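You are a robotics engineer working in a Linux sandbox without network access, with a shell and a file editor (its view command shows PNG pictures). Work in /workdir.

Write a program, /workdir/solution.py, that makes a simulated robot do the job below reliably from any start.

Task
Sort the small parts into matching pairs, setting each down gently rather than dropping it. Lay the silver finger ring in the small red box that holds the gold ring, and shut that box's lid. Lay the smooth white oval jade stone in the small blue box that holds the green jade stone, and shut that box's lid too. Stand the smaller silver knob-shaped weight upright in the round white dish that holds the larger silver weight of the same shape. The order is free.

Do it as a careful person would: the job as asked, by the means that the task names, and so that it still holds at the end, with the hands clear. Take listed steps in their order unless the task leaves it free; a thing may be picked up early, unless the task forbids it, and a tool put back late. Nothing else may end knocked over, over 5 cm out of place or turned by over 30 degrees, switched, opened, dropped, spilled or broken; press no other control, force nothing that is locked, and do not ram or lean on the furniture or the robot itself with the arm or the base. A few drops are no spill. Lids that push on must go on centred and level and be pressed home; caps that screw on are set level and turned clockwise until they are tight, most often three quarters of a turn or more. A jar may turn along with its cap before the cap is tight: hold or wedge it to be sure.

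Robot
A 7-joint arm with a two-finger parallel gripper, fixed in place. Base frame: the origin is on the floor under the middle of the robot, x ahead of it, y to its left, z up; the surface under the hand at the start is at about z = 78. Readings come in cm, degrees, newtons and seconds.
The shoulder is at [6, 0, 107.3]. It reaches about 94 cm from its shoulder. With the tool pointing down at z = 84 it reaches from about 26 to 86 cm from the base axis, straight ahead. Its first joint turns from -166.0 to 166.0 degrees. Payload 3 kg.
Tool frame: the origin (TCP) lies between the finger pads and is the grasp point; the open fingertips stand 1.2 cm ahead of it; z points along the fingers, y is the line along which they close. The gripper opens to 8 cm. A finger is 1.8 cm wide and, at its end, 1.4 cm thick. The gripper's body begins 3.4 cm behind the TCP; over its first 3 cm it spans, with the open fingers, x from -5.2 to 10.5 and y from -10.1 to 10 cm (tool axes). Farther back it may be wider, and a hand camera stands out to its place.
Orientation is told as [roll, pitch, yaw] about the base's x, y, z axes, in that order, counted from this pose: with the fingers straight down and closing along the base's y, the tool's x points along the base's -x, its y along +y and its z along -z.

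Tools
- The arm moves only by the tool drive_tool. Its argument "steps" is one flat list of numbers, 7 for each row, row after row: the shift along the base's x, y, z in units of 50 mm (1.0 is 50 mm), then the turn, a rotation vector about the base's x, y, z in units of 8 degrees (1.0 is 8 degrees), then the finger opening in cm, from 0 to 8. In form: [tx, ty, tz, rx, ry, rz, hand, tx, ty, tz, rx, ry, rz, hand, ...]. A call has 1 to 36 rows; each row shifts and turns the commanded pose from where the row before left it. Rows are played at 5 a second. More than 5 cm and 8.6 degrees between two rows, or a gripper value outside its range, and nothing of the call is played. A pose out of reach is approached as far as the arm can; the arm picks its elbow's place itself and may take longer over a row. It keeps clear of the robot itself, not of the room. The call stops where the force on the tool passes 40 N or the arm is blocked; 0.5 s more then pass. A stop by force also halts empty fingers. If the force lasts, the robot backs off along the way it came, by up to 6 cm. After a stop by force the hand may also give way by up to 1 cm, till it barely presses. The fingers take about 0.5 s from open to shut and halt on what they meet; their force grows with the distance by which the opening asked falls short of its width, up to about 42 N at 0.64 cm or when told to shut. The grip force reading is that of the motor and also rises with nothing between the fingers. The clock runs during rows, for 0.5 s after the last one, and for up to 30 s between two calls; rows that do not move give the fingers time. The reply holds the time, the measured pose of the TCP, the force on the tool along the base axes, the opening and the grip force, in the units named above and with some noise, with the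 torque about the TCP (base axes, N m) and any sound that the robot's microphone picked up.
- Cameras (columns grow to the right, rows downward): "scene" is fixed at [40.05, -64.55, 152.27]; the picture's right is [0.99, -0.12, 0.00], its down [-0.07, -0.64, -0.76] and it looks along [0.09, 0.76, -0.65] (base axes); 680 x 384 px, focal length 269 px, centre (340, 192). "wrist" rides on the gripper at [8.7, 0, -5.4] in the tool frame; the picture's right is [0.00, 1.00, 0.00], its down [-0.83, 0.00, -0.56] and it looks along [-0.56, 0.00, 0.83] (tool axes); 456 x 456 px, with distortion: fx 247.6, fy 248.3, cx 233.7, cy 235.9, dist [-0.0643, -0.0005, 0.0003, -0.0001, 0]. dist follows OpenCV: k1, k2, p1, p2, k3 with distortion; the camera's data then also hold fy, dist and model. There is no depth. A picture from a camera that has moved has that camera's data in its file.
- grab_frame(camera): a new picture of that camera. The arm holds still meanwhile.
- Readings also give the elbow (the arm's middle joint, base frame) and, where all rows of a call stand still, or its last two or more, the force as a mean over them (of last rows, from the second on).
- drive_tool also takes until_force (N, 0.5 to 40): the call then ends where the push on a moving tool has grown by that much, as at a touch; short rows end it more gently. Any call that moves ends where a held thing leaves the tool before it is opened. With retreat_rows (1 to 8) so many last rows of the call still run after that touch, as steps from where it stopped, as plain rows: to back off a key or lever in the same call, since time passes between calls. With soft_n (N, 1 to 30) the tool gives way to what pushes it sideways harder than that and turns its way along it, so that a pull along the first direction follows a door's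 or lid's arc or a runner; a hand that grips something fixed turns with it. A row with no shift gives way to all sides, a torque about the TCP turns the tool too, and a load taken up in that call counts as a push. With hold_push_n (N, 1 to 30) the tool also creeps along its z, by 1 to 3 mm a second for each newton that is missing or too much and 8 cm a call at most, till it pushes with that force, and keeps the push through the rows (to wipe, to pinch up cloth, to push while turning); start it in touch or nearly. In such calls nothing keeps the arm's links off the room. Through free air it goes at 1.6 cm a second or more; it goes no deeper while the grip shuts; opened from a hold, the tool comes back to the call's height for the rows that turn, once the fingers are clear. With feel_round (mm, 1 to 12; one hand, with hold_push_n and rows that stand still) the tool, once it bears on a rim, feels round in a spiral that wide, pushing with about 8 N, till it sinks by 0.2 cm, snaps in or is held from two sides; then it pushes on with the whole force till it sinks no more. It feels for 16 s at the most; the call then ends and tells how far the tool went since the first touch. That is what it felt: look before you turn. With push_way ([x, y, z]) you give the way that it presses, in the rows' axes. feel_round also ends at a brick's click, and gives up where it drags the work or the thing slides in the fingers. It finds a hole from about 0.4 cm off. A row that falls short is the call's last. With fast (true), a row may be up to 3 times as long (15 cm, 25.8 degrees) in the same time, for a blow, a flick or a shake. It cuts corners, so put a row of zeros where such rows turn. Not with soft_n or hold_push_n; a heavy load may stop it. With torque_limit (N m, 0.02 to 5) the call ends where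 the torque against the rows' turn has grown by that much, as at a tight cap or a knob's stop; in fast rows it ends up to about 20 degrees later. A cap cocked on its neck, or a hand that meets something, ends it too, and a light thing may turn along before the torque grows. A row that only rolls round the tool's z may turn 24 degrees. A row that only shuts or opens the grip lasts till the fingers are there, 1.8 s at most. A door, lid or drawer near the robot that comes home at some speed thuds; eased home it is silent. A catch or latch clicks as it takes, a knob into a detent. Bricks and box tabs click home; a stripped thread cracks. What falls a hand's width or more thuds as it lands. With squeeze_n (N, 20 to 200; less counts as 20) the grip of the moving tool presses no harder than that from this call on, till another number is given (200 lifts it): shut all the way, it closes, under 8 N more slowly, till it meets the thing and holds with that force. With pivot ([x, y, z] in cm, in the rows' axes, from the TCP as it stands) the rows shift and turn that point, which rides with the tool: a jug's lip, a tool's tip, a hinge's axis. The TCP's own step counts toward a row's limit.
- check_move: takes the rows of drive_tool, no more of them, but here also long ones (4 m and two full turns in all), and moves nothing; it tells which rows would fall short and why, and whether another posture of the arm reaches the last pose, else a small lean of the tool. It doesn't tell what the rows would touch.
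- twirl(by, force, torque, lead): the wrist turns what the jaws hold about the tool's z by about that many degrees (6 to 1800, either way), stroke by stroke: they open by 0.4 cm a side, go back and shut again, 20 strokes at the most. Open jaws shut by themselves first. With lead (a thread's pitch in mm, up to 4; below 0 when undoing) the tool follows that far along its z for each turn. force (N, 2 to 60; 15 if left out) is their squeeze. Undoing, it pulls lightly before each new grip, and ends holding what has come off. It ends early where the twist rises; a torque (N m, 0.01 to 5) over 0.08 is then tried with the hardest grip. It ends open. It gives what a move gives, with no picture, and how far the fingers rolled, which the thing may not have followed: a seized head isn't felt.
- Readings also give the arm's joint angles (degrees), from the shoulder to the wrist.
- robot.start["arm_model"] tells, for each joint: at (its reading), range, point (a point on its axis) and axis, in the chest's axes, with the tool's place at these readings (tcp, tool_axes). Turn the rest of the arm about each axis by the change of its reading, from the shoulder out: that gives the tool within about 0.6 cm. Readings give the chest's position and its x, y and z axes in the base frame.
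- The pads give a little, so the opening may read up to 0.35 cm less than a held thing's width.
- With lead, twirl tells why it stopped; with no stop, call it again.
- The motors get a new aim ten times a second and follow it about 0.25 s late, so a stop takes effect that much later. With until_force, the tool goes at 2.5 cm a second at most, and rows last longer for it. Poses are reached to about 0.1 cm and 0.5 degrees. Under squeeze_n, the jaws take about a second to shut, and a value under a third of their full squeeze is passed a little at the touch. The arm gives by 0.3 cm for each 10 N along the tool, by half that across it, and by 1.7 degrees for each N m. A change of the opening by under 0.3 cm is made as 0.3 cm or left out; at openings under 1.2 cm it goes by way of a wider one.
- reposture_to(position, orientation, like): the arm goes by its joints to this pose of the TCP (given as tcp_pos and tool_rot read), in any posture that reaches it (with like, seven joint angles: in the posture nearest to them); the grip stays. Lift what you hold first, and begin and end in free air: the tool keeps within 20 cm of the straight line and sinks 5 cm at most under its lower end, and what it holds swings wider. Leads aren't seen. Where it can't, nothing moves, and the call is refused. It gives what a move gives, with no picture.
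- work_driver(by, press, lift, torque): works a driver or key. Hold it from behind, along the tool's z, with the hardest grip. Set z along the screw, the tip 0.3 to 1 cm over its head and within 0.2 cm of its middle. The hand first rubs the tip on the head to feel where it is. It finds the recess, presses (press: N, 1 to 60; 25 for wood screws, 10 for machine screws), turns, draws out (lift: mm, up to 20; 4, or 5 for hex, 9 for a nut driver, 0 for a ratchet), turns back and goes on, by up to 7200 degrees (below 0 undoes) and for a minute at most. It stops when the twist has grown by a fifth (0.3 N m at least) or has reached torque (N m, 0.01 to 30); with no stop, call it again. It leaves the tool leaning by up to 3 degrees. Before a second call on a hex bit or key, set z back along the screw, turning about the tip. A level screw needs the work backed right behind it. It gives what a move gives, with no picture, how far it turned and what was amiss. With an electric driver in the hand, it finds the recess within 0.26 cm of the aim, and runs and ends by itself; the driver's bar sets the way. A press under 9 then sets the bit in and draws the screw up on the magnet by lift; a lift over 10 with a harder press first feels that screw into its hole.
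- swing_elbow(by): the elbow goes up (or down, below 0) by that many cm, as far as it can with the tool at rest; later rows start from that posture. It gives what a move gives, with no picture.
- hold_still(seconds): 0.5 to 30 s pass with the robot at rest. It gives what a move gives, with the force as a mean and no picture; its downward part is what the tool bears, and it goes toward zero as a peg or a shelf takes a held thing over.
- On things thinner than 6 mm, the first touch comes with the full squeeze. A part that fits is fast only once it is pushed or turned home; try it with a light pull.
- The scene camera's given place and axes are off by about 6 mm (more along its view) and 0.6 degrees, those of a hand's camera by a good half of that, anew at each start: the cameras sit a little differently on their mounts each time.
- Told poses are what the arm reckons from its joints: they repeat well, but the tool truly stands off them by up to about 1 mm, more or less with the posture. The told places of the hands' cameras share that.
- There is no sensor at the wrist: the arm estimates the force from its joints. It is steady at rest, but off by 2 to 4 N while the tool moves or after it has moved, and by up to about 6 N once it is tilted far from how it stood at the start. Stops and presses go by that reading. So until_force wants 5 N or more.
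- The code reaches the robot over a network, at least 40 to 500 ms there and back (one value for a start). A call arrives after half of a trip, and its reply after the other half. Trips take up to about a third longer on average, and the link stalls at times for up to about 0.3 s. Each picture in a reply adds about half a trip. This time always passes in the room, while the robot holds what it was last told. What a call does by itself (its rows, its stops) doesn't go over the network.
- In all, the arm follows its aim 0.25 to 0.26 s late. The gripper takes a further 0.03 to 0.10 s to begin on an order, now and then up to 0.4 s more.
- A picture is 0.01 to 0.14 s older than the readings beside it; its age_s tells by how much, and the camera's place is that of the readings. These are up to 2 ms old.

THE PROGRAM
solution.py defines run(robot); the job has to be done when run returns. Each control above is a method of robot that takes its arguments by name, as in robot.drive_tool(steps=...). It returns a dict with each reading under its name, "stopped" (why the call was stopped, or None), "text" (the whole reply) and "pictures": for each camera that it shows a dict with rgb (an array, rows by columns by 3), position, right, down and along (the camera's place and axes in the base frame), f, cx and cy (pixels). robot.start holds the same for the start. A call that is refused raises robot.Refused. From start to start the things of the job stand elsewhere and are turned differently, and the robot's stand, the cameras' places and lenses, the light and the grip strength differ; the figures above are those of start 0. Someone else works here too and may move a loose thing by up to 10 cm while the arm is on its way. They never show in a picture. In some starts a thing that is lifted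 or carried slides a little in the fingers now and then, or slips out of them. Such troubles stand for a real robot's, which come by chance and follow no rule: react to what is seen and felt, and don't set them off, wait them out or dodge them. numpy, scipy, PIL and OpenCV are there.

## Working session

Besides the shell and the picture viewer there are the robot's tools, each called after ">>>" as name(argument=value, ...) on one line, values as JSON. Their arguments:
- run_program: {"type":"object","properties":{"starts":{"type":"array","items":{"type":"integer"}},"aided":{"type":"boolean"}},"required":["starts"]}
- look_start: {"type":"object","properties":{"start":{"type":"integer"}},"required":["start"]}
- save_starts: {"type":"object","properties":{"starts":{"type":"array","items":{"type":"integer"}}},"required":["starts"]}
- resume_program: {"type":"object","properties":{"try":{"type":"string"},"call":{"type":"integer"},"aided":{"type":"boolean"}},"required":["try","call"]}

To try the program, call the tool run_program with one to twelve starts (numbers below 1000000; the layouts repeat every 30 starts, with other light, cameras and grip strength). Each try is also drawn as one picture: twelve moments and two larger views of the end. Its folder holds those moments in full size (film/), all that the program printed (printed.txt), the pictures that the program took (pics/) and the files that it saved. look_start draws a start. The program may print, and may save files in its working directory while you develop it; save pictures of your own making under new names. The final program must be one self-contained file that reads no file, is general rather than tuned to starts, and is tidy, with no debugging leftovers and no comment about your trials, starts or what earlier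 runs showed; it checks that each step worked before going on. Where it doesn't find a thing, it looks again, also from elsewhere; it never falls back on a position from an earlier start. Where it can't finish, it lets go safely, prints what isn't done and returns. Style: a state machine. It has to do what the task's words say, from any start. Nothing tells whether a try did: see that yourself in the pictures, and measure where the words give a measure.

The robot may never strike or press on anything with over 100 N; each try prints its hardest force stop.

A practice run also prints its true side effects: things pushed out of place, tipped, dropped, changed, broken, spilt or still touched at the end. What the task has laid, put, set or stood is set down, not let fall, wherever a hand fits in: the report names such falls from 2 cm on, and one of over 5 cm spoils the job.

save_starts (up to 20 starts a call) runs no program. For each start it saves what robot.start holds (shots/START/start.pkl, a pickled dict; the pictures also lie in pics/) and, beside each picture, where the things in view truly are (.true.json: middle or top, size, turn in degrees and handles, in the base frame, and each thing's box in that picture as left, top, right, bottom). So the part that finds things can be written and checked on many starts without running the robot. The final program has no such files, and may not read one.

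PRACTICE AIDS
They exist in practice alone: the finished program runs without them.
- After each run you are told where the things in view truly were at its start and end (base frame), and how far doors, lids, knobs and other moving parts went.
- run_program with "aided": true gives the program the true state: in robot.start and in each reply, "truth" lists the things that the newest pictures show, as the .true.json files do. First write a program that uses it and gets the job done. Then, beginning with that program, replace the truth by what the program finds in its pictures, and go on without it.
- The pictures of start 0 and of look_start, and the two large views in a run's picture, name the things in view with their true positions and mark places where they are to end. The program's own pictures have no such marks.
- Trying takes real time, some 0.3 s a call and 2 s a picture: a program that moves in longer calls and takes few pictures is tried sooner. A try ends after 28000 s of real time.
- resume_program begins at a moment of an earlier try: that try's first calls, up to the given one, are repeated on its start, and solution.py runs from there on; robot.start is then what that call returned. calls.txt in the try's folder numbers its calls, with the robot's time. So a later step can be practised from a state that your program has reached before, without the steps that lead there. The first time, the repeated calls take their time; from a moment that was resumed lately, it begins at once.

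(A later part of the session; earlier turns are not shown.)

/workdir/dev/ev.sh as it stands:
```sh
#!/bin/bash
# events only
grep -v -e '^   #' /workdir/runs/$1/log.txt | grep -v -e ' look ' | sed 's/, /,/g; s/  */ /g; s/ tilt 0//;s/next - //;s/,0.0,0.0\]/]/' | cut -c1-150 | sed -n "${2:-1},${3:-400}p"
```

```bash
cd /workdir && cat src/e_*.py src/f_*.py
```

```text
# ---------------------------------------------------------------- the scene

NEAR = 16       # a thing that has been moved is searched for this far around


def bench_edge(views):
    """The bench's front edge as a pose: its point nearest to the shoulder, x along it and y into the bench."""
    distances, along = np.arange(15, 65, 0.5), np.arange(-45, 46, 3.0)
    line = lattice(along, distances, [0]).reshape(len(along), -1, 3)
    foot, best = np.array([*SHOULDER[:2], TABLE]), (-np.inf, None)
    shades = [np.where(view.clear, np.log(view.smooth.mean(2) + 0.05), np.nan) for view in views]
    for yaw in np.arange(-180, 180):
        points = placed(line, [*foot, yaw])
        shade = np.vstack([sample(layer, view.project(points)) for view, layer in zip(views, shades)])
        rises = np.nansum(np.tanh(shade[:, 2:] - shade[:, :-2]), axis=0)
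        if rises.max() > best[0]:
            best = rises.max(), np.array([*foot + distances[rises.argmax() + 1] * heading(yaw + 90), yaw])
    return best[1]


def stereo_points(views):
    """Points in space from a row of equally turned pictures, each checked against both its neighbours."""
    matcher = cv2.StereoSGBM_create(0, 192, 5, P1=200, P2=1600, disp12MaxDiff=1, uniquenessRatio=10,
                                    speckleWindowSize=60, speckleRange=2, mode=cv2.STEREO_SGBM_MODE_HH)
    focal, (rows, columns) = views[0].focal[0], views[0].clear.shape
    right = views[-1].origin - views[0].origin
    right *= np.sign(right @ views[0].axes[:, 0]) / np.linalg.norm(right)
    down = np.cross(views[0].axes[:, 2], right)
    v, u = np.indices((rows, columns))[..., None]
    rays = ((u - columns / 2) * right + (v - rows / 2) * down) / focal + np.cross(right, down)
    pixels = [view.project(view.origin + rays) for view in views]
    greys = [np.clip(200 * np.sqrt(np.nan_to_num(sample(view.smooth, uv)).mean(2)), 0, 255).astype(np.uint8)
             for view, uv in zip(views, pixels)]

    def nearness(i, j):
        base = (views[j].origin - views[i].origin) @ right
        flip = 1 if base > 0 else -1
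        pair = [np.pad(greys[k][:, ::flip], ((0, 0), (192, 0))) for k in (i, j)]
        return matcher.compute(*pair)[:, 192:][:, ::flip] / 16 / abs(base)

    points = [np.empty((0, 3))]
    for i in range(1, len(views) - 1):
        a, b = nearness(i, i - 1), nearness(i, i + 1)
        textured = cv2.blur(np.abs(cv2.Sobel(greys[i], cv2.CV_32F, 1, 0)), (3, 3)) > 20
        good = (a > 2) & (np.abs(a - b) < 0.2) & textured & np.isfinite(sample(views[i].paint("any"), pixels[i]))
        points.append(views[i].origin + rays[good] * (2 * focal / (a + b)[good])[:, None])
    return np.vstack(points)


def black_points(views, edge):
    """Points of the large bodies on the bench that are black from everywhere, and so too dark for stereo."""
    size = 161, 40, 19
    points = placed(lattice(*map(np.arange, size)) + [-80, 0, 4], edge).reshape(size[0], -1, 3)
    black = np.array([sample(view.paint("black"), view.project(points)) for view in views])
    bodies, _ = label((((black > 0.5).sum(0) >= 2) & ~(black < 0.5).any(0)).reshape(size))
    solid = np.isin(bodies, [body for body in np.unique(bodies[..., 0]) if body and (bodies == body).sum() > 150])
    core = cv2.erode(solid.any(2).astype(np.uint8), disk(4)) > 0
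    solid[core] = True
    return points.reshape(*size, 3)[solid]


@dataclass(eq=False)
class Pairing:
    """One part of the job: `part` goes into `holder`, beside its `mate`."""
    part: Thing
    holder: Thing
    mate: Thing
    has_lid: bool = True
    inside: bool = False
    shut: bool = False
    setbacks: int = 0
    nudges: int = 0
    fell: bool = False                              # the part has slipped out from some height
    misses: list = field(default_factory=list)      # tool poses at which the fingers met something

    @property
    def done(self):
        return self.inside and (self.shut or not self.has_lid)


class Scene:
    """What is known of the bench."""

    def __init__(self):
        def box(name, paint):
            return Thing(name, [box_shape(paint, angle) for angle in (LID_OPEN, 0, 80, 55, 25)])

        self.pairings = [
            Pairing(Thing("white jade", [jade_shape((3.2, 1.9, 1.1), "white", 0.02)]),
                    box("blue box", "blue"), Thing("green jade", [jade_shape((3.0, 2.2, 1.0), "green", 0.15)])),
            Pairing(Thing("silver ring", [ring_shape("silver", "sapphire")]),
                    box("red box", "red"), Thing("gold ring", [ring_shape("gold", "green")])),
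            Pairing(Thing("small weight", [weight_shape(1.0), fallen_weight_shape()]),
                    Thing("white dish", [dish_shape()]), Thing("large weight", [weight_shape(1.24)]), has_lid=False)]
        self.holders = [pairing.holder for pairing in self.pairings]
        self.parts = [pairing.part for pairing in self.pairings]
        self.tray = Thing("tray", [tray_shape()])
        self.things = self.holders + self.parts + [pairing.mate for pairing in self.pairings] + [self.tray]
        self.edge = None
        self.fixtures = np.empty((0, 3))
        self.shadows = np.empty((0, 3))      # space beside black bodies that may or may not be taken
        self.litter = np.empty((0, 3))       # small things round the part that was last looked at
        self.bare = np.empty((0, 3))         # spots where a part could be set down
        self.untouched = []                  # pictures from before anything was taken up

    def on_bench(self, points):
        """Points in the frame of the bench's edge."""
        return (np.asarray(points)[..., :3] - self.edge[:3]) @ turn("z", self.edge[3])

    def points(self):
        return np.vstack([self.fixtures] + [thing.points() for thing in self.things if thing.pose is not None])

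    def note_fixtures(self, views):
        """Keeps everything tall that is not one of the holders."""
        def foreign(points):
            keep = (points[:, 2] > TABLE + 2) & (self.on_bench(points)[:, 1] > 0) & (spacing(points, SHOULDER) < 110)
            for holder in self.holders:
                if holder.pose is not None:
                    keep &= cKDTree(holder.points()).query(points, distance_upper_bound=3)[0] > 2.5
            return points[keep]

        self.shadows = foreign(black_points(views, self.edge))
        self.fixtures = np.vstack([foreign(stereo_points(views)), self.shadows[self.shadows[:, 2] > TABLE + 17]])
        self.fixtures[self.fixtures[:, 2] > TABLE + 17, 2] = TABLE + 50     # their tops were out of sight

    def note_surroundings(self, part, view):
        """Keeps the tray round a stone, and whatever is coloured or dark next to the part."""
        if part.shape.smooth:
            fits = [tray_fit(self.tray.shapes[0], view, part.pose, self.edge[3] + off) for off in span(-6, 6, 1)]
            self._accept(self.tray, [(score / shape.least, pose, shape) for score, pose in fits for shape in self.tray.shapes])
        view = view.without([part, *self.holders])
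        spots = block((-6, 6), (-6, 6), (0.5, 0.5)).reshape(121, 121, 3) + part.pose[:3]
        patches = (sample(view.paint("litter"), view.project(spots)) > 0.5).astype(np.uint8)
        self.litter = spots[cv2.morphologyEx(patches, cv2.MORPH_OPEN, disk(3)) > 0] + 0.7 * UP

    def note_bare_spots(self, views):
        """Keeps the pictures, and the places that look blank in most of those that show them."""
        self.untouched = views
        spots = placed(lattice(span(-60, 60, 3), span(9, 33, 3), [0]), self.edge)
        patches = spots[:, None] + block((-3, 3), (-3, 3), (0, 0), 0.3)
        contrast = np.array([np.ptp(sample(view.paint("shade"), view.project(patches)), axis=1) for view in views])
        self.bare = spots[(contrast < 0.3).sum(0) > (contrast > 0.3).sum(0)]

    def ground(self, point):
        """Height of what a part at the point lies on."""
        tray = self.tray.pose
        on_tray = tray is not None and (np.abs((point[:3] - tray[:3]) @ turn("z", tray[3]))[:2] < TRAY_HALF).all()
        return TABLE + FLOOR * on_tray

    def _may_lie(self, thing, spots):
        fine = (self.on_bench(spots)[:, 1] > -1) & (spacing(spots, SHOULDER) < 93)
        for other in self.holders + self.parts:
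            if other is not thing and other.pose is not None:
                fine &= spacing(spots, other.pose) > other.shape.radius
        return fine

    def sightings(self, thing, views, shapes, near=None):
        """Where the thing seems to be, anywhere or close to a point: (merit, pose, shape), the best first."""
        def allowed(spots):
            return self._may_lie(thing, spots) & (True if near is None else spacing(spots, near) < NEAR)

        def is_new(score, pose, shape):
            before = nearest_views(shape, self.untouched, pose)
            return score > shape.least and (not before or fit(shape, before, pose, 0.4, 0)[0] < 0.3 * score)

        is_part = thing in self.parts
        finds = [(score / shape.least, pose, shape) for shape in shapes
                 for score, pose in search(shape, views, TABLE + 0.2 * is_part, allowed)
                 if allowed(pose[None])[0] and (not (is_part and shape.tilt) or is_new(score, pose, shape))]
        return sorted(finds, key=lambda find: -find[0])

    def _accept(self, thing, finds):
        merit, pose, shape = max(finds, key=lambda find: find[0], default=(0, None, None))
        if merit >= 1:
            thing.pose, thing.shape = pose, shape
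        return merit >= 1

    def find(self, thing, views, near=None, shapes=None):
        """Searches the pictures for the thing, as it last looked unless `shapes` are given."""
        if not self._accept(thing, self.sightings(thing, views, shapes or [thing.shape or thing.shapes[0]], near)):
            return False
        if thing in self.parts:
            views = nearest_views(thing.shape, views, thing.pose) or views
            self.note_surroundings(thing, views[0])
            thing.pose[2] = self.ground(thing.pose)
            self.refit(thing, views)
        return True

    def refit(self, thing, views, shapes=None):
        """Fits the thing anew about where it was; less proof is asked for where it has stayed in place."""
        fits = [(*fit(shape, views, thing.pose, 1.2, 30), shape) for shape in shapes or [thing.shape]]
        return self._accept(thing, [(score / shape.least * (1.5 if spacing(pose, thing.pose) < 0.4 else 1), pose, shape)
                                    for score, pose, shape in fits])

    def still_there(self, thing, view):
        score, pose = fit(thing.shape, [view], thing.pose, 1.0, 0)
        return score > 0.6 * thing.shape.least and spacing(pose, thing.pose) < 0.75

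    def find_inside(self, thing, holder, view):
        """Searches the holder's floor for the thing."""
        finds = []
        for shape in thing.shapes:
            shape = replace(shape, ground=holder.shape.paint or "any", tint=shape.tint * (thing not in self.parts), least=0.18)
            score, pose = fit(shape, [view], holder.pose + [0, 0, FLOOR, 0], 2.3)
            finds.append((score / shape.least, pose, shape))
        return self._accept(thing, finds)


# ---------------------------------------------------------------- planning

# Clearances that are tried, and what it costs to go without each.
FINGER_MARGINS, FINGER_COSTS = np.array([0.1, 0.2, 0.3, 0.5, 0.8]), np.array([np.inf, 3, 1.5, 0.7, 0.3])
BODY_MARGINS, BODY_COSTS = np.array([0.6, 1.2, 1.8, 2.8, 5.2]), np.array([np.inf, 3, 2, 1.2, 0.5])
BODY_HEADROOM = np.array([0.35, 0.7, 1.1, 1.5, 1.5])
CRUISE = TABLE + 15          # the tool's height on its way, clear of the open lids
CLOSE_LOOK = 5.0             # the last picture is taken this far above a goal
TIP_GAP = 0.08               # between the fingertips and the ground in a grasp
LEANS = (0, 5, 10, 15, 20, 25, -10, -15, -20, -25, -30, -35, -40, -45)


class Relief:
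    """Height maps of a cloud of points, one for each margin by which it is grown sideways."""

    def __init__(self, points, cell, margins):
        points = points if len(points) else TABLE * UP[None]
        self.cell, self.corner = cell, points[:, :2].min(0) - margins[-1] - 1
        cells = np.round((points[:, :2] - self.corner) / cell).astype(int)
        top = np.full(cells.max(0) + int((margins[-1] + 1) / cell), TABLE, np.float32)
        np.maximum.at(top, tuple(cells.T), points[:, 2].astype(np.float32))
        self.maps = np.stack([cv2.dilate(top, disk(margin / cell)) for margin in margins], -1)

    def lowest(self, underside, positions, yaw):
        """Per position and margin, the lowest tool height at which `underside` stays above the map."""
        spots = np.asarray(positions)[:, None, :2] + (underside @ turn("z", yaw).T)[:, :2]
        cells = np.clip(np.round((spots - self.corner) / self.cell).astype(int), 0, np.array(self.maps.shape[:2]) - 1)
        return (self.maps[cells[..., 0], cells[..., 1]] - underside[:, 2:].astype(np.float32)).max(1)


def underside(points, lean, cell):
    """The lowest of the tool-frame points in each cell of the ground, with the tool at yaw 0."""
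    points = points @ tool_axes(0, lean).T
    cells = np.floor(points[:, :2] / cell).astype(int) @ [1, 1000]
    order = np.lexsort((points[:, 2] - 0.01 * np.abs(points[:, :2]).sum(1), cells))
    return points[order[np.unique(cells[order], return_index=True)[1]]]


@functools.lru_cache(maxsize=None)
def body_underside(lean):
    return underside(HAND_BODY, lean, 1.0)


@functools.lru_cache(maxsize=None)
def finger_underside(lean, opening):
    return underside(np.vstack(fingers(opening, 0.15)), lean, 0.25)


def tip_depth(lean):
    """How far the fingertips' lowest edge lies below the TCP."""
    return 1.2 * np.cos(np.radians(lean)) + 0.9 * abs(np.sin(np.radians(lean)))


def pad_span(lean, bite):
    """The pads' level cross-section `bite` above their lowest edge: how far its middle lies ahead of the TCP, its length."""
    sin, cos = abs(np.sin(np.radians(lean))), np.cos(np.radians(lean))
    length = min(bite / max(sin, 0.01), 1.8) / cos
    return np.sign(lean) * (1.2 * sin - 0.9 * cos - bite * sin / cos + length / 2), length


def needs_squaring(part, tool):
    """Whether the part lies so askew between strongly leaning pads that they would squeeze it out."""
    return part.shape.smooth and abs(tool[4]) > 17 and abs(skew(part.pose, tool)) > 17


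def righting(part, tool):
    """The change of the tool's lean that would bring the held part upright."""
    return part.shape.tilt * round(heading(part.pose[3]) @ heading(tool[3]))


@dataclass(order=True)
class Plan:
    cost: float
    pose: np.ndarray = field(compare=False)
    opening: float = field(compare=False, default=0.0)


class Planner:
    """Chooses tool poses and routes in the scene as it stands, for a tool that is now at `start`."""

    def __init__(self, scene, start):
        points = scene.points()
        self.start, self.on_bench = start, scene.on_bench
        self.fine, self.coarse = Relief(points, 0.1, FINGER_MARGINS), Relief(points, 0.3, BODY_MARGINS)
        self.shadows, self.litter = Relief(scene.shadows, 0.5, [1.0]), Relief(scene.litter, 0.1, [0.1, 0.4])

    def hand_cost(self, poses):
        """Cost of the posture and of the hand's body being close to things, for equally turned poses."""
        body = body_underside(round(poses[0, 4]))
        tight = poses[:, 2:3] < self.coarse.lowest(body, poses, poses[0, 3]) + BODY_HEADROOM
        doubtful = poses[:, 2] < self.shadows.lowest(body, poses, poses[0, 3])[:, 0]
        effort = 0.003 * abs(poses[0, 3] - self.start[3]) + 0.05 * abs(poses[0, 4])
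        awkward = np.maximum(strain(poses), np.minimum(strain(poses * [1, 1, 0, 1, 1] + [0, 0, CRUISE, 0, 0]), 4))
        return awkward + np.where(tight, BODY_COSTS, 0).sum(1) + 2.5 * doubtful + effort

    def finger_cost(self, poses, opening):
        hand = finger_underside(round(poses[0, 4]), round(opening, 1))
        tight, littered = (poses[:, 2:3] < relief.lowest(hand, poses, poses[0, 3]) for relief in (self.fine, self.litter))
        return np.where(tight, FINGER_COSTS, 0).sum(1) + littered @ [12, 3]

    def grasp(self, part, lean, grip, misses):
        """The best way to take the part at this lean and with this one of its grips, unlike the ways that failed."""
        best, shape, (level, tips, grip_cost) = Plan(np.inf, None), part.shape, grip
        middle, length = pad_span(lean, level - tips - TIP_GAP)
        middle -= 0.25 * shape.smooth * np.sign(lean) * ramp(abs(lean), 8, 18)
        offsets = lattice(np.array([0, -0.25, 0.25]) * ramp(length, 1.3, 1.8), [0, -0.15, 0.15], [0])
        hold_cost = grip_cost + (2 + 2 * shape.smooth) * max(1.8 - length, 0) + np.abs(offsets) @ [2, 2, 0]
        offsets += [-middle, 0, tips + TIP_GAP + tip_depth(lean)]
        for angle, awkwardness in shape.grip_turns:
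            poses = np.tile(tool_pose(part.pose, part.pose[3] + angle, lean), (len(offsets), 1))
            poses[:, :3] = placed(offsets, poses[0])
            repeats = sum(ramp(abs(skew(poses[0], miss)), 50, 0) for miss in misses if spacing(miss, poses[0]) < 2)
            costs = awkwardness + hold_cost + 6 * repeats + 3 * needs_squaring(part, poses[0]) + self.hand_cost(poses)
            width = 2 * np.abs(shape.surface @ heading(angle + 90)).max()
            for spare in (0.5, 0.7, 1.1, 1.8) if costs.min() < best.cost else ():
                total = costs + self.finger_cost(poses, width + spare)
                best = min(best, Plan(total.min(), poses[total.argmin()], round(width + spare, 1)))
        return best

    def release(self, holder, load, lean, level):
        """The best pose for letting go of `load` in the holder; `level` asks that it stands on the floor."""
        best, width = Plan(np.inf, None), np.ptp(load[:, 1])
        part, hand = underside(load, lean, 0.25), finger_underside(lean, round(width + 0.45, 1))
        resting = holder.pose[2] + FLOOR - part[:, 2].min()
        ticks = np.arange(-2.4, 2.41, 0.15)
        spots = placed(lattice(ticks, ticks, [0]), holder.pose)
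        for angle in np.arange(0, 360, 7.5):
            poses = np.tile(tool_pose(raised(holder.pose, resting), holder.pose[3] + angle, lean), (len(spots), 1))
            poses[:, :2] = spots[:, :2] - (part.mean(0) @ turn("z", poses[0, 3]).T)[:2]
            if self.hand_cost(poses[::61] + [0, 0, 1.2, 0, 0]).min() >= best.cost:
                continue
            alone = self.fine.lowest(part, poses, poses[0, 3])
            fits = alone[:, 0] < resting + (0.05 if level else 1.0)
            if not fits.any():
                continue
            poses, alone = poses[fits], alone[fits]
            heights = np.maximum(alone, self.fine.lowest(hand, poses, poses[0, 3]))
            drops = heights - resting
            costs = np.append(np.cumsum(FINGER_COSTS[:0:-1])[::-1], 0) + 3 * drops + 2 * (alone[:, :1] - resting)
            costs[drops > (0.05 if level else 1.25)] = np.inf
            poses[:, 2] = heights[np.arange(len(poses)), costs.argmin(1)] + 0.15
            total = costs.min(1) + self.hand_cost(poses) + 0.05 * spacing(poses, holder.pose)
            best = min(best, Plan(total.min(), poses[total.argmin()]))
        return best

    def park(self, load, lean, spots):
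        """The best pose for setting `load` down on one of the spots, with room round it for the next grasp."""
        best, part = Plan(np.inf, None), underside(load, lean, 0.25)
        spots = spots[self.coarse.lowest(np.zeros((1, 3)), spots, 0)[:, -2] <= TABLE]
        crowding = (self.coarse.lowest(6 * heading(np.arange(0, 360, 30)), spots, 0) > TABLE + 1.5).sum(1)
        remoteness = 0.1 * np.abs(spacing(spots, SHOULDER) - 55) + 0.05 * spacing(spots, self.start)
        for yaw in np.arange(-300, 330, 15) if len(spots) else ():
            poses = np.tile([0, 0, TABLE - part[:, 2].min(), yaw, lean], (len(spots), 1))
            poses[:, :2] = spots[:, :2]
            total = self.hand_cost(poses) + crowding + remoteness
            best = min(best, Plan(total.min(), poses[total.argmin()]))
        return best

    def lid_push(self, box):
        """The best pose for the shut fingers to start pushing the box's lid from."""
        best = Plan(np.inf, None)
        for angle, lean in itertools.product(range(0, 360, 15), (0, 10, 20, -10, -20)):
            path = lid_path(box, tool_pose(box.pose, box.pose[3] + angle, lean))
            facing = 1 - np.sin(np.radians(angle))
            cost = self.hand_cost(path[:1])[0] + self.finger_cost(path[:1], 0)[0] + strain(path).max() + 0.6 * facing
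            best = min(best, Plan(cost + (self.hand_cost(path).max() > 1e9) * 5, path[0]))
        return best

    def vantage(self, point, used):
        """A pose for looking down on the point, with the camera away from the places `used` before."""
        best = Plan(np.inf, None)
        for yaw, lean, offset in itertools.product(range(0, 360, 15), (0, -15, 15), (3, 7, 12, 18)):
            camera = raised(point, CRUISE)[:3] - offset * heading(yaw)
            pose = tool_pose(raised(camera - tool_axes(yaw, lean) @ CAMERA_SEAT, CRUISE), yaw, lean)
            stale = sum(max(0, 9 - spacing(camera, other)) for other in used)
            best = min(best, Plan(self.hand_cost(pose[None])[0] + 0.15 * offset + stale, pose))
        return best

    def route(self, goal, laden):
        """The poses to go through from the start to the goal, both at about cruising height."""
        start, best = self.start, (np.inf, None)
        middle = (start + goal) / 2
        inward = np.append(heading(azimuth(middle)), [0, 0])
        spots = [start, goal] + [end - pull * inward for end in (start, middle, goal) for pull in (-8, 8, 18)]
        routes = [[goal]] + [[np.append(spot[:3], start[3:]), np.append(spot[:3], goal[3:]), goal] for spot in spots]
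        for stops in routes:
            ends = [start, *stops]
            poses = np.vstack([between(a, b, 3, 12) for a, b in zip(ends, ends[1:])])
            lowest = np.vstack([self.coarse.lowest(body_underside(5 * round(pose[4] / 5)), [pose], pose[3])
                                for pose in poses])
            tight = np.where(poses[:, 2:3] < lowest + BODY_HEADROOM, np.minimum(BODY_COSTS, 100), 0).sum(1)
            brink = ramp(self.on_bench(poses)[:, 1], 14, 2).sum() * laden
            cost = tight.max() + 0.2 * tight.sum() + min(strain(poses).max(), 40) + 0.05 * len(poses) + 0.5 * brink
            best = min(best, (cost, stops), key=lambda option: option[0])
        if best[0] > 100:
            raise Setback("there is no free way")
        return best[1]


def lid_path(box, tool):
    """Poses, turned like `tool`, that lead the shut fingertips along the arc of the lid's back."""
    corners = block((-0.9, 0.9), (-1.4, 1.4), (1.2, 1.2), COARSE) @ tool_axes(tool[3] - box.pose[3], tool[4]).T
    leading = corners[np.argmin(corners[:, 1] + corners[:, 2])] * [0, 1, 1]
    arc = [turn("x", -angle) @ [0, -6.0, LID_TOP] + HINGE for angle in span(min(box.shape.tilt, 90), 4, 5)]
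    behind = turn("x", -box.shape.tilt) @ [0, -8.6, 0.95] + HINGE
    start = [0, behind[1] + 0.9, arc[0][2]] if box.shape.tilt > 75 else arc[0] + UP
    positions = placed(np.array([start, *arc]) - leading, box.pose)
    return np.column_stack([positions, np.tile(tool[3:], (len(positions), 1))])
```

```bash
cd /workdir && cat src/g_*.py; cat dev/build.sh; cat dev/ed.py
```

```text
# ---------------------------------------------------------------- the job

MAX_SETBACKS = 8      # for each pairing
DETOUR = 30           # the cost of setting a part down on the way and taking it anew
PAD_GIVE = 0.3        # the opening reads this much less than a held stone's width
NEAR_BASE = 33        # the tool's distance from the shoulder while the bench is not yet known


class Sorter:
    """The state machine. Each state is a method that returns the next state, or None at the end."""

    def __init__(self, robot):
        self.arm, self.scene = Arm(robot), Scene()
        self.job = None              # the pairing at hand
        self.lean = 0                # of the tool when it took the held part ...
        self.righting = 0            # ... and the change of it that would bring that part upright

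    def run(self):
        state = self.survey
        while state:
            try:
                state = state()
            except Setback as setback:
                print(f"{state.__name__}: {setback}")
                state = self.after_setback(state)

    def after_setback(self, state):
        if state == self.finish:
            return None
        if self.job is None:
            return self.finish
        self.job.setbacks += 1
        return self.recover if self.job.setbacks < MAX_SETBACKS + 3 else self.finish

    # ------------------------------------------------------------ states

    def survey(self):
        """Finds the bench, then looks it over from its edge and from above."""
        arm, scene = self.arm, self.scene
        bearing, views = azimuth(arm.pose), []
        arm.move(np.array([*raised(SHOULDER, arm.pose[2]) + NEAR_BASE * heading(bearing), *arm.pose[3:]]))
        for offset in (-35, 0, 35):
            self.swing_to(np.clip(bearing, -65, 65) + offset)
            views.append(arm.look())
        scene.edge = bench_edge(views)
        self.swing_to(azimuth(self.edge_stations(-22)[0]))
        front = self.look_from(self.edge_stations(-22))
        calibrate(views + front, arm.mount)
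        if not all([scene.find(holder, front) for holder in scene.holders]):
            front = self.look_from(self.edge_stations(-66)[::-1])
            for holder in scene.holders:
                scene.find(holder, front)
        scene.note_fixtures(front)
        above = self.look_from_above(23, 0)
        calibrate(views + front + above, arm.mount)
        scene.note_bare_spots(front + above)
        self.take_stock(front + above)
        return self.choose

    def choose(self):
        """Takes up the pairing that is easiest now; shutting a lid often clears the way for another."""
        jobs = [job for job in self.scene.pairings if not job.done and job.setbacks < MAX_SETBACKS]
        if not jobs:
            return self.finish
        self.job = min(jobs, key=lambda job: (not job.inside, self.difficulty(job) + 4 * job.setbacks))
        if self.job.holder.pose is None or (self.job.part.pose is None and not self.job.inside):
            return self.seek
        return self.shut if self.job.inside else self.pick

    def seek(self):
        """Looks the bench over again, from other places each time."""
        depth, yaw = ((16, 35), (28, -35), (10, 0))[self.job.setbacks % 3]
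        self.take_stock(self.look_from_above(depth, yaw))
        for thing in (self.job.holder, self.job.part):
            if thing.pose is None:
                raise Setback(f"the {thing.name} is not to be seen")
        return self.choose

    def pick(self):
        arm, job, part = self.arm, self.job, self.job.part
        plan = self.approach(part, lambda: self.plan_pick(job))
        if not self.straddle(part, plan.pose):
            job.misses.append(plan.pose)
            raise Setback(f"the fingers met something beside the {part.name}")
        if needs_squaring(part, plan.pose) and job.nudges < 3:
            return self.square_up
        arm.grip(0)
        if not part.shape.widths[0] < arm.width < part.shape.widths[1]:
            arm.grip(plan.opening)
            raise Setback(f"the jaws did not close on the {part.name}")
        job.inside = job.fell = False
        self.lean, self.righting = round(plan.pose[4]), righting(part, plan.pose)
        arm.load, part.pose = held_points(part, arm.pose, arm.width), None
        arm.rise(CRUISE)
        self.check_load()
        return self.place

    def square_up(self):
        """Turns the stone into line with the jaws by closing them to just its width."""
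        arm, part = self.arm, self.job.part
        self.job.nudges += 1
        arm.grip(np.ptp(part.shape.surface[:, 1]) - PAD_GIVE / 2)
        arm.grip(arm.width + 0.7)
        part.pose[3] = arm.pose[3]
        return self.pick

    def place(self):
        arm, job = self.arm, self.job
        if job.part.shape.tilt or self.plan_place(job, arm.load, self.lean).pose is None:
            return self.park
        plan = self.approach(job.holder, lambda: self.plan_place(job, arm.load, self.lean))
        touched = arm.feel(plan.pose - [0, 0, 0 if job.has_lid else 0.7, 0, 0], pace=0.25)
        self.check_load()
        if touched and arm.pose[2] > plan.pose[2] + 1.0:
            raise Setback(f"the {job.part.name} met something above the {job.holder.name}")
        self.let_go()
        return self.verify

    def verify(self):
        """Looks into the holder for the part, and round it if it is not there; one that fell in is laid anew."""
        job, used = self.job, []
        for _ in range(3):
            view = self.look_at(job.holder.pose, used)
            if self.locate(job.holder, view) and self.holds_part(view):
                if job.part.shape.tilt:
                    raise Setback(f"the {job.part.name} has fallen over")
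                job.inside = True
                return self.pick if job.fell and self.plan_pick(job).cost < DETOUR else self.choose
        self.look_around(job.part, job.holder.pose)
        raise Setback(f"the {job.part.name} is not in the {job.holder.name}")

    def shut(self):
        """Pushes the lid over from behind and presses it until the catch clicks."""
        arm, box = self.arm, self.job.holder
        self.job.part.pose = self.job.mate.pose = None
        plan = self.approach(box, lambda: self.planner().lid_push(box))
        path, clicks = lid_path(box, plan.pose), arm.clicks
        if arm.feel(path[0], pace=0.5):
            raise Setback(f"the fingers met something behind the {box.name}")
        arm.feel(*path[1:], force=10, pace=0.5)
        for force in (14, 22, 30):
            if arm.clicks == clicks and spacing(arm.pose, path[-1]) < 1:
                arm.feel(raised(path[-1], path[-1][2] - 2), force=force, pace=0.1)
        latched = arm.clicks > clicks
        arm.rise(CRUISE)
        arm.grip(8)
        self.locate(box, self.look_at(box.pose, []), box.shapes)
        if box.shape.tilt > 0 or not latched:
            raise Setback(f"the lid of the {box.name} is not home")
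        self.job.shut = True
        return self.choose

    def recover(self):
        """Gets clear after a setback and works out what has become of the part."""
        arm, job = self.arm, self.job
        lost_at = arm.pose if arm.load is not None and arm.width < job.part.shape.widths[0] else None
        if lost_at is not None:
            arm.load, job.fell = None, lost_at[2] > TABLE + 5
        arm.rise(CRUISE)
        if arm.load is not None:
            return self.place if job.setbacks % 2 and job.holder.pose is not None else self.park
        if lost_at is not None and not self.look_around(job.part, lost_at) and job.holder.pose is not None:
            return self.verify
        return self.choose

    def park(self):
        """Sets the held part down where it is easy to take anew; a fallen weight is stood up on the way."""
        arm, part = self.arm, self.job.part
        plan = self.plan_park(arm.load, self.lean, self.righting)
        self.hover(part, plan)
        if arm.feel(raised(plan.pose, plan.pose[2] + 2), force=8, pace=0.5):
            self.scene.bare = self.scene.bare[spacing(self.scene.bare, plan.pose) > 5]
            raise Setback("the hand met something above the bench")
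        arm.feel(raised(plan.pose, plan.pose[2] - 0.7), pace=0.25)
        self.let_go()
        self.job.setbacks += 1
        self.look_around(part, plan.pose)
        return self.choose

    def finish(self):
        for job in self.scene.pairings:
            if not job.inside:
                print(f"Not done: the {job.part.name} is not in the {job.holder.name}.")
            if job.has_lid and not job.shut:
                print(f"Not done: the {job.holder.name} is not shut.")
        if self.arm.load is not None:
            self.arm.feel(raised(self.arm.pose, TABLE))
            self.let_go()
        self.arm.rise(CRUISE + 4)

    # ------------------------------------------------------------ looking

    def station(self, along, depth, yaw, lean):
        edge = self.scene.edge
        return tool_pose(placed([along, depth, 21], edge), edge[3] + 90 + yaw, lean)

    def swing_to(self, bearing):
        """Goes round the robot's own base, where the room is sure to be free."""
        for yaw in span(azimuth(self.arm.pose), bearing, 36)[1:]:
            self.arm.reposture(tool_pose(raised(SHOULDER, TABLE + 34) + NEAR_BASE * heading(yaw), yaw, 5))

    def edge_stations(self, first):
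        """A row of places over the bench's front edge, where nothing stands."""
        depth = max(0, NEAR_BASE - spacing(self.scene.edge, SHOULDER))
        stations = [self.station(along, depth, 0, 10) for along in np.arange(first, 70.0)]
        return [pose for pose in stations if abs(azimuth(pose)) < 113 and posture(pose)[0][0] < 66][::11]

    def look_from(self, stations):
        views = []
        for pose in stations:
            self.arm.reposture(pose)
            views.append(self.arm.look())
        return views

    def look_from_above(self, depth, yaw):
        """Pictures from a row of places over the stretch of bench that the holders stand on."""
        known = [self.scene.on_bench(holder.pose)[0] for holder in self.scene.holders if holder.pose is not None]
        if not known:
            raise Setback("neither the boxes nor the dish are to be seen")
        self.arm.grip(8)
        views, planner = [], self.planner()
        for index, along in enumerate(span(max(known) + 4, min(known), 11)):
            options = [self.station(along, depth - back, yaw + 25 * (-1) ** index, -15) for back in (0, 5, 10, 15)]
            options = [pose for pose in options if planner.hand_cost(pose[None])[0] < 2]
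            if options:
                self.travel(options[0])
                views.append(self.arm.look())
        return views

    def take_stock(self, views):
        """Searches the pictures for whatever is still missing, and takes a close look at each likely part."""
        scene = self.scene
        for job in scene.pairings:
            if job.holder.pose is None:
                scene.find(job.holder, views, shapes=job.holder.shapes[:2])
            if job.holder.pose is not None and not job.inside:
                scene.find_inside(job.mate, job.holder, min(views, key=lambda v: spacing(v.origin, job.holder.pose)))
        for part in [job.part for job in scene.pairings if not job.inside and job.part.pose is None]:
            tried = []
            for merit, pose, _ in scene.sightings(part, views, part.looks()):
                if merit < 0.35 or len(tried) == 4 or part.pose is not None:
                    break
                if all(spacing(pose, other) > 5 for other in tried) and self.planner().vantage(pose, []).cost < 20:
                    tried.append(pose)
                    self.look_around(part, pose, 3 if merit > 0.8 else 2)

    def look_at(self, point, used):
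        plan = self.planner().vantage(point[:3], used)
        if plan.pose is None:
            raise Setback("there is no place to look from")
        if self.arm.load is None:
            self.arm.rise(CRUISE)
            self.arm.grip(8)
        self.travel(plan.pose)
        view = self.arm.look()
        used.append(view.origin)
        return view

    def look_around(self, thing, point, most=4):
        """Searches for the thing near the point, from two or more sides; True if it is found."""
        thing.pose, used = None, []
        views = [self.look_at(point, used)]
        while thing.pose is None and len(views) < most:
            views.append(self.look_at(point, used))
            self.scene.find(thing, views, point, thing.looks() if thing in self.scene.parts or len(views) == most else None)
        return thing.pose is not None

    def find_mate(self, view):
        """Finds the holder's first occupant, from other sides too if the picture does not show it."""
        job, used = self.job, [view.origin]
        while not self.scene.find_inside(job.mate, job.holder, view) and len(used) < 3:
            view = self.look_at(job.holder.pose, used)

    def holds_part(self, view):
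        """Whether the picture shows the part in its holder; the two weights look alike, so both must show."""
        job, scene = self.job, self.scene
        paired = scene.find_inside(job.mate, job.holder, view)
        if job.has_lid:
            return scene.find_inside(job.part, job.holder, view)
        return paired and scene.find_inside(job.part, job.holder, view.without([job.mate]))

    def locate(self, thing, view, shapes=None):
        """Updates the thing's pose; False if the arm had to go and look for it."""
        if self.scene.refit(thing, [view], shapes):
            return True
        if not self.look_around(thing, thing.pose):
            raise Setback(f"the {thing.name} is gone")
        return False

    # ------------------------------------------------------------ planning and moving

    def planner(self):
        return Planner(self.scene, self.arm.pose)

    def difficulty(self, job):
        if job.inside or job.holder.pose is None or job.part.pose is None:
            return 0 if job.inside else 1000
        return min(self.plan_pick(job).cost, 500) + (0 if job.has_lid else 12)

    def plan_pick(self, job):
        """The grasp that is best together with the set-down that follows from it."""
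        planner, part, best, easiest = self.planner(), job.part, Plan(np.inf, None), np.inf
        for grasp in sorted(planner.grasp(part, lean, grip, job.misses) for lean in LEANS for grip in part.shape.grips):
            if grasp.pose is not None and (part.shape.tilt or easiest > DETOUR or grasp.cost + easiest - 1 < best.cost):
                load, lean = held_points(part, grasp.pose), round(grasp.pose[4])
                after = np.inf if part.shape.tilt else self.plan_place(job, load, lean, planner).cost
                if after == np.inf:
                    after = self.plan_park(load, lean, righting(part, grasp.pose), planner).cost
                easiest = min(easiest, after)
                best = min(best, Plan(grasp.cost + after, grasp.pose, grasp.opening))
        return best

    def plan_park(self, load, lean, to_upright, planner=None):
        """A weight that is let go of up to 20 degrees short of upright settles on its foot."""
        planner, plans = planner or self.planner(), []
        for share, cost in ((0, DETOUR), (7 / 9, 2), (5 / 6, 0))[:3 if to_upright else 1]:
            plans.append(planner.park(load, round(lean + share * to_upright), self.scene.bare))
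            plans[-1].cost += cost
        return min(plans)

    def plan_place(self, job, load, lean, planner=None):
        """A flat part may be let go of a little tilted; the weight keeps the lean it was taken with."""
        planner = planner or self.planner()
        plans = []
        for other in {lean, 5 * round(lean / 10), 5} if job.has_lid else {lean, lean + int(np.sign(lean)) * 5}:
            plans.append(planner.release(job.holder, load, other, level=not job.has_lid))
            plans[-1].cost += 0.1 * abs(other - lean)
        return min(plans)

    def travel(self, goal):
        if self.arm.pose[2] < CRUISE - 0.5:
            self.arm.rise(CRUISE)
        self.arm.cruise(*self.planner().route(goal, self.arm.load is not None))

    def hover(self, thing, plan):
        if plan.pose is None:
            raise Setback(f"there is no room for the hand at the {thing.name}")
        self.travel(raised(plan.pose, CRUISE))

    def approach(self, thing, make_plan):
        """Brings the tool to just above the planned pose, making sure on the way that the thing has not moved."""
        arm, doubted = self.arm, None
        for _ in range(6):
            self.hover(thing, make_plan())
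            view = arm.look()
            if not self.locate(thing, view):
                continue
            if arm.load is not None:
                self.find_mate(view)
            elif thing is self.job.part:
                self.scene.note_surroundings(thing, view)
            plan = make_plan()
            self.hover(thing, plan)
            if arm.load is None:
                arm.grip(plan.opening)
            if arm.feel(raised(plan.pose, min(plan.pose[2] + CLOSE_LOOK, CRUISE)), force=8, pace=0.5):
                raise Setback(f"the hand met something above the {thing.name}")
            if self.scene.still_there(thing, arm.look()) or (doubted is not None and spacing(doubted, thing.pose) < 0.4):
                return plan
            doubted = thing.pose
        raise Setback(f"the {thing.name} does not hold still")

    def straddle(self, part, goal):
        """Lowers the open fingers round the part; False if something is in their way."""
        arm = self.arm
        if part.shape.grips[0][1] > 0:
            return not arm.feel(goal)
        arm.move(raised(goal, goal[2] + 1.8), pace=1.0)
        arm.feel(raised(goal, goal[2] - 0.8), pace=0.15)        # a flat part: feel for the ground beside it
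        ground = arm.pose[2] - tip_depth(goal[4])
        if ground > max(part.pose[2], TABLE + FLOOR) + 0.35:
            return False
        part.pose[2] = min(ground, TABLE + FLOOR)
        arm.move(raised(goal, arm.pose[2] + TIP_GAP))
        return True

    def check_load(self):
        if self.arm.width < self.job.part.shape.widths[0]:
            raise Setback(f"the {self.job.part.name} has slipped out")

    def let_go(self):
        self.arm.grip(self.arm.width + 0.7)
        self.arm.load = None
        self.arm.rise(CRUISE)


def held_points(part, tool, opening=0.0):
    """The part's points in the tool frame; an oval stone turns toward the jaws' line as far as their opening tells."""
    options = [(placed(part.shape.surface, part.pose - [0, 0, 0, turned]) - tool[:3]) @ tool_axes(*tool[3:])
               for turned in span(0, skew(part.pose, tool) * part.shape.smooth, 4)]
    points = min(options, key=lambda points: abs(np.ptp(points[:, 1]) - PAD_GIVE - opening))
    return points - [0, (points[:, 1].min() + points[:, 1].max()) / 2, 0]


def run(robot):
    Sorter(robot).run()
#!/bin/bash
# build.sh [hook]: concatenates src into solution.py; with "hook" the logging wrapper is appended
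cd /workdir; cat src/[a-z]_*.py > solution.py
[ "$1" = hook ] && cat dev/hook.py >> solution.py
[ -n "$2" ] && cat "$2" >> solution.py
python -c "import ast;ast.parse(open('solution.py').read())"
def sub(p,a,b):
    p='/workdir/src/'+[f for f in __import__('os').listdir('/workdir/src') if f.startswith(p+'_')][0]
    s=open(p).read(); assert s.count(a)==1,(p,s.count(a),a); open(p,'w').write(s.replace(a,b))
def block_(p,start,end,new):
    p='/workdir/src/'+[f for f in __import__('os').listdir('/workdir/src') if f.startswith(p+'_')][0]
    s=open(p).read(); assert s.count(start)==1,(p,start); i=s.index(start); j=s.index(end,i) if end else len(s); open(p,'w').write(s[:i]+new+s[j:])
```

```bash
cd /workdir && cat dev/hook.py dev/x3.py dev/ev2.sh dev/vw.py dev/plan30.py; ls runs | tail -30
```

```text
# ---- development hook: logging only
import pickle as _pickle, time as _time, traceback as _tb
_L = dict(views=[], lines=[], truth={}, state='', finds=[], extra=[])
_NAMES = {'red box': 'red', 'blue box': 'blue', 'white dish': 'dish', 'silver ring': 'ring', 'small weight': 'weight',
          'white jade': 'jade', 'green jade': 'green', 'gold ring': 'gold', 'large weight': 'big', 'tray': 'tray'}


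_KEYS = 't,tcp_pos,tool_rot,contact_force,moment,gripper_width,gripper_force,joint angles,elbow,chest position,chest axes'.split(',')


def _r(x, n=2):
    return np.round(np.array(x, float), n).tolist()


def _say(*a):
    _L['lines'].append(' '.join(str(x) for x in a))


def _truth(reply):
    T, o = reply.get('truth') or [], _L['truth']
    rings = []
    for t in T:
        n = t['name']
        if 'centre' not in t:
            continue
        c = np.array(t['centre'], float); y = t.get('yaw', 0); f = t.get('foot_top_z', [0])[0]
        if n == 'ring':
            rings.append(np.array([*(c + 0.25 * heading(y + 90))[:2], f, y]))
        if n == 'jade stone':
            o['jade' if t['size'][0] > 3.1 else 'green'] = np.array([*c[:2], f, y])
        if n == 'test weight':
            o['weight' if max(t['size']) < 3.5 else 'big'] = np.array([*c[:2], f, 0])
        if n == 'sorting tray':
            o['tray'] = np.array([*c[:2], f, y])
        if n == 'desiccant dish':
            o['dish'] = np.array([*c[:2], f, 0])
        if n == 'stone box':
            for col in ('red', 'blue'):
                if any(l['name'] == col + ' box lid' and spacing(l['pivot'], c) < 3.9 for l in T):
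                    o[col] = np.array([*c[:2], f, y])
    for p in rings:
        gold = 'red' in o and spacing(p, placed([-1.15, 0.05, 0], o['red'])) < 0.9 and p[2] < 78.6
        o['gold' if gold or ('red' not in o and p[2] > 78.3) else 'ring'] = p


def _install():
    call, look, accept, init = Arm._call, Arm.look, Scene._accept, Sorter.__init__

    def _call(self, control, **kw):
        call(self, control, **kw)
        r = self.reading
        _truth(r)
        _L['n'] = _L.get('n', 0) + 1
        _say(f"   #{_L['n']} t{r['t']:.0f}", getattr(control, '__name__', '?')[:5], len(kw.get('steps', [])) // 7, kw.get('until_force', ''), _r(r['tcp_pos']), _r(r['tool_rot'], 1),
             'F', _r(r['contact_force'], 1), 'w', r['gripper_width'], r['gripper_force'], 'q3', r['joint angles'][2], 'q7', r['joint angles'][6],
             (r['stopped'] or '')[:60], [l for l in r['text'].split('\n') if l.split(':')[0] not in _KEYS and not l.startswith(('joints allow', 'mean force', 'stopped in', 'out of reach, approached as far as the arm can: row 1'))] or '')

    def _look(self):
        r = self.robot.grab_frame(camera='wrist')
        _truth(r)
        _L['n'] = _L.get('n', 0) + 1
        p = r['pictures']['wrist']
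        _L['views'].append(dict(state=_L['state'], pic=p, width=self.width, load=self.load, truth=dict(_L['truth']), raw=r.get('truth'), pose=self.pose.copy(), mount=self.mount))
        _say(f"   #{_L['n']} look", len(_L['views']) - 1)
        for t in r.get('truth') or []:
            if 'centre' in t and t['name'] in ('ring', 'test weight', 'jade stone'):
                c = (np.array(t['centre']) - self.pose[:3]) @ self.axes
                if self.load is not None and np.linalg.norm(c) < 3:
                    _say('  inhand', _r(c - (self.load.max(0) + self.load.min(0)) / 2), 'tilt', t.get('tilt'))
                elif t['name'] == 'test weight' and t.get('tilt', 0) > 10:
                    _say('  lying', t['centre'], t.get('yaw'), t.get('tilt'))
        return View(p, self.width, self.mount, self.load)

    def _accept(self, thing, finds):
        ok = accept(self, thing, finds)
        tp = _L['truth'].get(_NAMES[thing.name])
        top = sorted(finds, key=lambda f: -f[0])
        others = [f for f in top[1:] if spacing(f[1], top[0][1]) > 1.5 or f[2].tilt != top[0][2].tilt]
        err = ''
        if top and tp is not None:
            e = top[0][1] - tp
            e[3] = (e[3] + top[0][2].period / 2) % top[0][2].period - top[0][2].period / 2 if top[0][2].period else 0
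            err = _r(e)
        _say('  find', thing.name, 'OK' if ok else 'NO', *([round(float(top[0][0] * top[0][2].least), 2), 'tilt', top[0][2].tilt, _r(top[0][1])] if top else []),
             'next', round(float(others[0][0] * others[0][2].least), 2) if others else '-', 'err', err)
        return ok

    def _init(self, robot):
        _truth(robot.start)
        init(self, robot)
        _L['sorter'] = self

    Arm._call, Arm.look, Scene._accept, Sorter.__init__ = _call, _look, _accept, _init

    def wrap(name):
        f = getattr(Sorter, name)

        @functools.wraps(f)
        def g(self):
            _L['state'] = name
            _say('==', name, self.job.part.name if self.job else '', 'cpu', round(_time.process_time() - _L['t0']))
            try:
                return f(self)
            except Setback as e:
                _say('!! SETBACK', name, e)
                raise
        setattr(Sorter, name, g)

    for name in [n for n in 'survey choose seek pick square_up place verify shut recover park finish review'.split() if hasattr(Sorter, n)]:
        wrap(name)

    still = Scene.still_there

    def _still(self, thing, view):
        ok = still(self, thing, view)
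        score, pose = fit(thing.shape, [view], thing.pose, 1.0, 0)
        _say('  still', thing.name, ok, round(float(score), 2), _r(pose - thing.pose)[:2])
        return ok
    Scene.still_there = _still
    approach = Sorter.approach

    def _approach(self, thing, make_plan):
        def logged():
            plan = make_plan()
            _say('  plan', round(float(plan.cost), 2), None if plan.pose is None else _r(plan.pose), plan.opening)
            return plan
        return approach(self, thing, logged)
    Sorter.approach = _approach


def run(robot):
    _L['t0'] = _time.process_time()
    _install()
    try:
        Sorter(robot).run()
    except Exception:
        _say(_tb.format_exc())
        print(_tb.format_exc()[-600:])
    s = _L.pop('sorter')
    open('log.txt', 'w').write('\n'.join(_L['lines']))
    _pickle.dump(dict(views=_L['views'], edge=s.scene.edge, bare=s.scene.bare, fixtures=s.scene.fixtures.astype(np.float32)), open('log.pkl', 'wb'))


# experiment: lets each part fall once in mid-carry
_cruise, _dropped = Arm.cruise, set()


def _cruise_drop(self, *goals):
    s = _L['sorter']
    if self.load is not None and s.job.part.name not in _dropped and s.job.part.name in _DROP:
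        _dropped.add(s.job.part.name)
        legs = self._through(goals, 2, 7)
        self.move(*legs[:max(1, int(len(legs) * np.random.default_rng(int(self.reading['t'] * 10)).uniform(0.15, 0.8)))], pace=2.1)
        self.grip(3.5)
        self.grip(0)
        _say('  DROPPED at', _r(self.pose))
        raise Setback('test drop')
    return _cruise(self, *goals)


_DROP = ('small weight', 'white jade', 'silver ring')
Arm.cruise = _cruise_drop
#!/bin/bash
# condensed events
/workdir/dev/ev.sh $1 | awk '/== choose/{f=1} f' | grep -v -e 'still.*True' -e 'find tray' -e 'box OK' -e 'dish OK' -e 'green jade OK' -e 'gold ring OK' -e 'large weight OK' -e '== choose' -e '== recover' -e inhand | sed 's/ cpu [0-9]*//' | awk '/^ (plan|lying)/{if($1==p){l=$0;next}} {if(l)print l; l=""; p=$1; if($1=="plan"||$1=="lying"){l=$0}else print}' | uniq | cut -c1-125 | sed -n "${2:-1},${3:-400}p"
import sys; sys.path.insert(0,'dev')
from t9 import *
def load(run):
    d=pickle.load(open(f'runs/{run}/log.pkl','rb'))
    for e in d['views']: e['v']=View(e['pic'],e['width'],e['mount'],e['load'])
    return d
def sheet(ims,n=4,name='dev/v1.png'):
    ims=list(ims)
    while len(ims)%n: ims.append(0*ims[0])
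    cv2.imwrite(name,np.vstack([np.hstack(ims[i:i+n]) for i in range(0,len(ims),n)]))
def full(e,i,S=0.8):
    v=e['v']; im=v.rgb[:,:,::-1].astype(float); im=np.uint8(255*np.clip(im/np.percentile(im,99.5),0,1)**0.75).copy()
    c,_=cv2.findContours(np.uint8(~v.clear),cv2.RETR_LIST,cv2.CHAIN_APPROX_NONE); cv2.drawContours(im,c,-1,(0,200,0),1)
    im=cv2.resize(im,None,fx=S,fy=S,interpolation=cv2.INTER_AREA); cv2.putText(im,f"{i} {e['state']}",(3,14),0,0.5,(0,255,255)); return im
if __name__=='__main__':
    d=load(sys.argv[1]); idx=[int(a) for a in sys.argv[2:]]
    sheet([full(d['views'][i],i) for i in idx])
"""offline planner test on true layouts: plan30.py [layouts]"""
import sys,json
exec(open('/workdir/dev/mod.py').read())
def layout(s):
    th={}
    for c in ('scene','wrist'):
        for t in json.load(open(f'/workdir/shots/{s}/pics/000_{c}.true.json'))['things']:
            th[(t['name'],tuple(t.get('centre',t.get('top'))))]=t
    o=truth_pose(list(th.values())); b=o['blue']
    def at(u,v,z,y): return np.array([*placed([u,v,0],b)[:2],z,b[3]+y])
    o['jade']=at(-16.6,22.3,78.4,148); o['tray']=at(-8,19.5,78,0); o['dish']=at(18,0,78,0); o['big']=at(16.5,0,78.4,0); o['green']=at(-1,0,78.4,0)
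    o['gold']=np.array([*placed([-1.15,.05,0],o['red'])[:2],78.4,o['red'][3]])
    o.setdefault('ring',at(-20,-8,78,0))
    return o
_L=pickle.load(open('/workdir/runs/018_start17/log.pkl','rb'))
_F=_L['fixtures']-[37,54,0]; _g=np.abs(_F-np.round(_F*1)/1)
def split(run,s):
    L=pickle.load(open(f'/workdir/runs/{run}/log.pkl','rb')); b=layout(s)['blue']; F=L['fixtures'].astype(float); E=(F-L['edge'][:3])@turn('z',L['edge'][3])
    g=(np.abs(E[:,:2]-np.round(E[:,:2]))<1e-3).all(1); F=(F-[b[0],b[1],0])@turn('z',b[3]); return F[~g|(F[:,2]>100)],F[g]
FIX,SHAD=split('018_start0',0)
NAMES = {'red box': 'red', 'blue box': 'blue', 'white dish': 'dish', 'silver ring': 'ring', 'small weight': 'weight','white jade': 'jade', 'green jade': 'green', 'gold ring': 'gold', 'large weight': 'big', 'tray': 'tray'}
def sorter(s):
    o=layout(s); S=Sorter.__new__(Sorter); S.scene=Scene(); S.job=None
    class A: pass
    S.arm=A(); S.arm.load=None; b=o['blue']
    S.arm.pose=tool_pose(raised(placed([-10,-5,0],b),93),b[3]+90)
    for t in S.scene.things: t.pose=o[NAMES[t.name]].copy(); t.shape=t.shapes[0]
    S.scene.fixtures=placed(FIX,[b[0],b[1],0,b[3]]); S.scene.shadows=placed(SHAD,[b[0],b[1],0,b[3]]); S.scene.edge=np.array([*placed([0,-14,0],b),b[3]])
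    return S,o
def show(p): return 'None' if p.pose is None else f"{p.cost:5.1f} tw{posture(p.pose)[1][0]+45:5.0f} L{p.pose[4]:3.0f} r{posture(p.pose)[0][0]:.1f}"
if __name__=='__main__':
  for s in [int(a) for a in sys.argv[1:]] or range(30):
    S,o=sorter(s); jobs=list(S.scene.pairings); out=[]
    while jobs:
        plans=[S.plan_pick(j) for j in jobs]; i=int(np.argmin([p.cost+12*(not j.has_lid) for p,j in zip(plans,jobs)])); j=jobs.pop(i); p=plans[i]
        if p.pose is None:
            g=min(S.planner().grasp(j.part,l,g,[]) for l in LEANS for g in j.part.shape.grips); out.append(f"  {j.part.name:12s} FAIL grasp {show(g)}"); continue
        load=held_points(j.part,p.pose); sk=wrapped(2*(j.part.pose[3]-p.pose[3]))/2; j.part.pose=None
        r=S.plan_place(j,load,round(p.pose[4])); t=f"  {j.part.name:12s} pick {show(p)} z{p.pose[2]:.1f} sk{sk:4.0f} o{p.opening} | place {show(r)} z{r.pose[2]:.1f}"
        if j.has_lid:
            j.mate.pose=None; l=S.planner().lid_push(j.holder); t+=' | lid '+show(l); j.holder.shape=j.holder.shapes[1]
        out.append(t)
    print(s); print('\n'.join(out),flush=True)
013_start3
014_start3
015_start3
016_start3
017_start3
018_start0
018_start12
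018_start17
019_start21
019_start30
019_start42
020_start30
021_start30
022_start30
023_start30
024_start30
025_start34
025_start41
025_start43
025_start44
025_start50
025_start60
026_start61
026_start62
026_start65
026_start66
027_start61
027_start62
027_start66
027_start67
```

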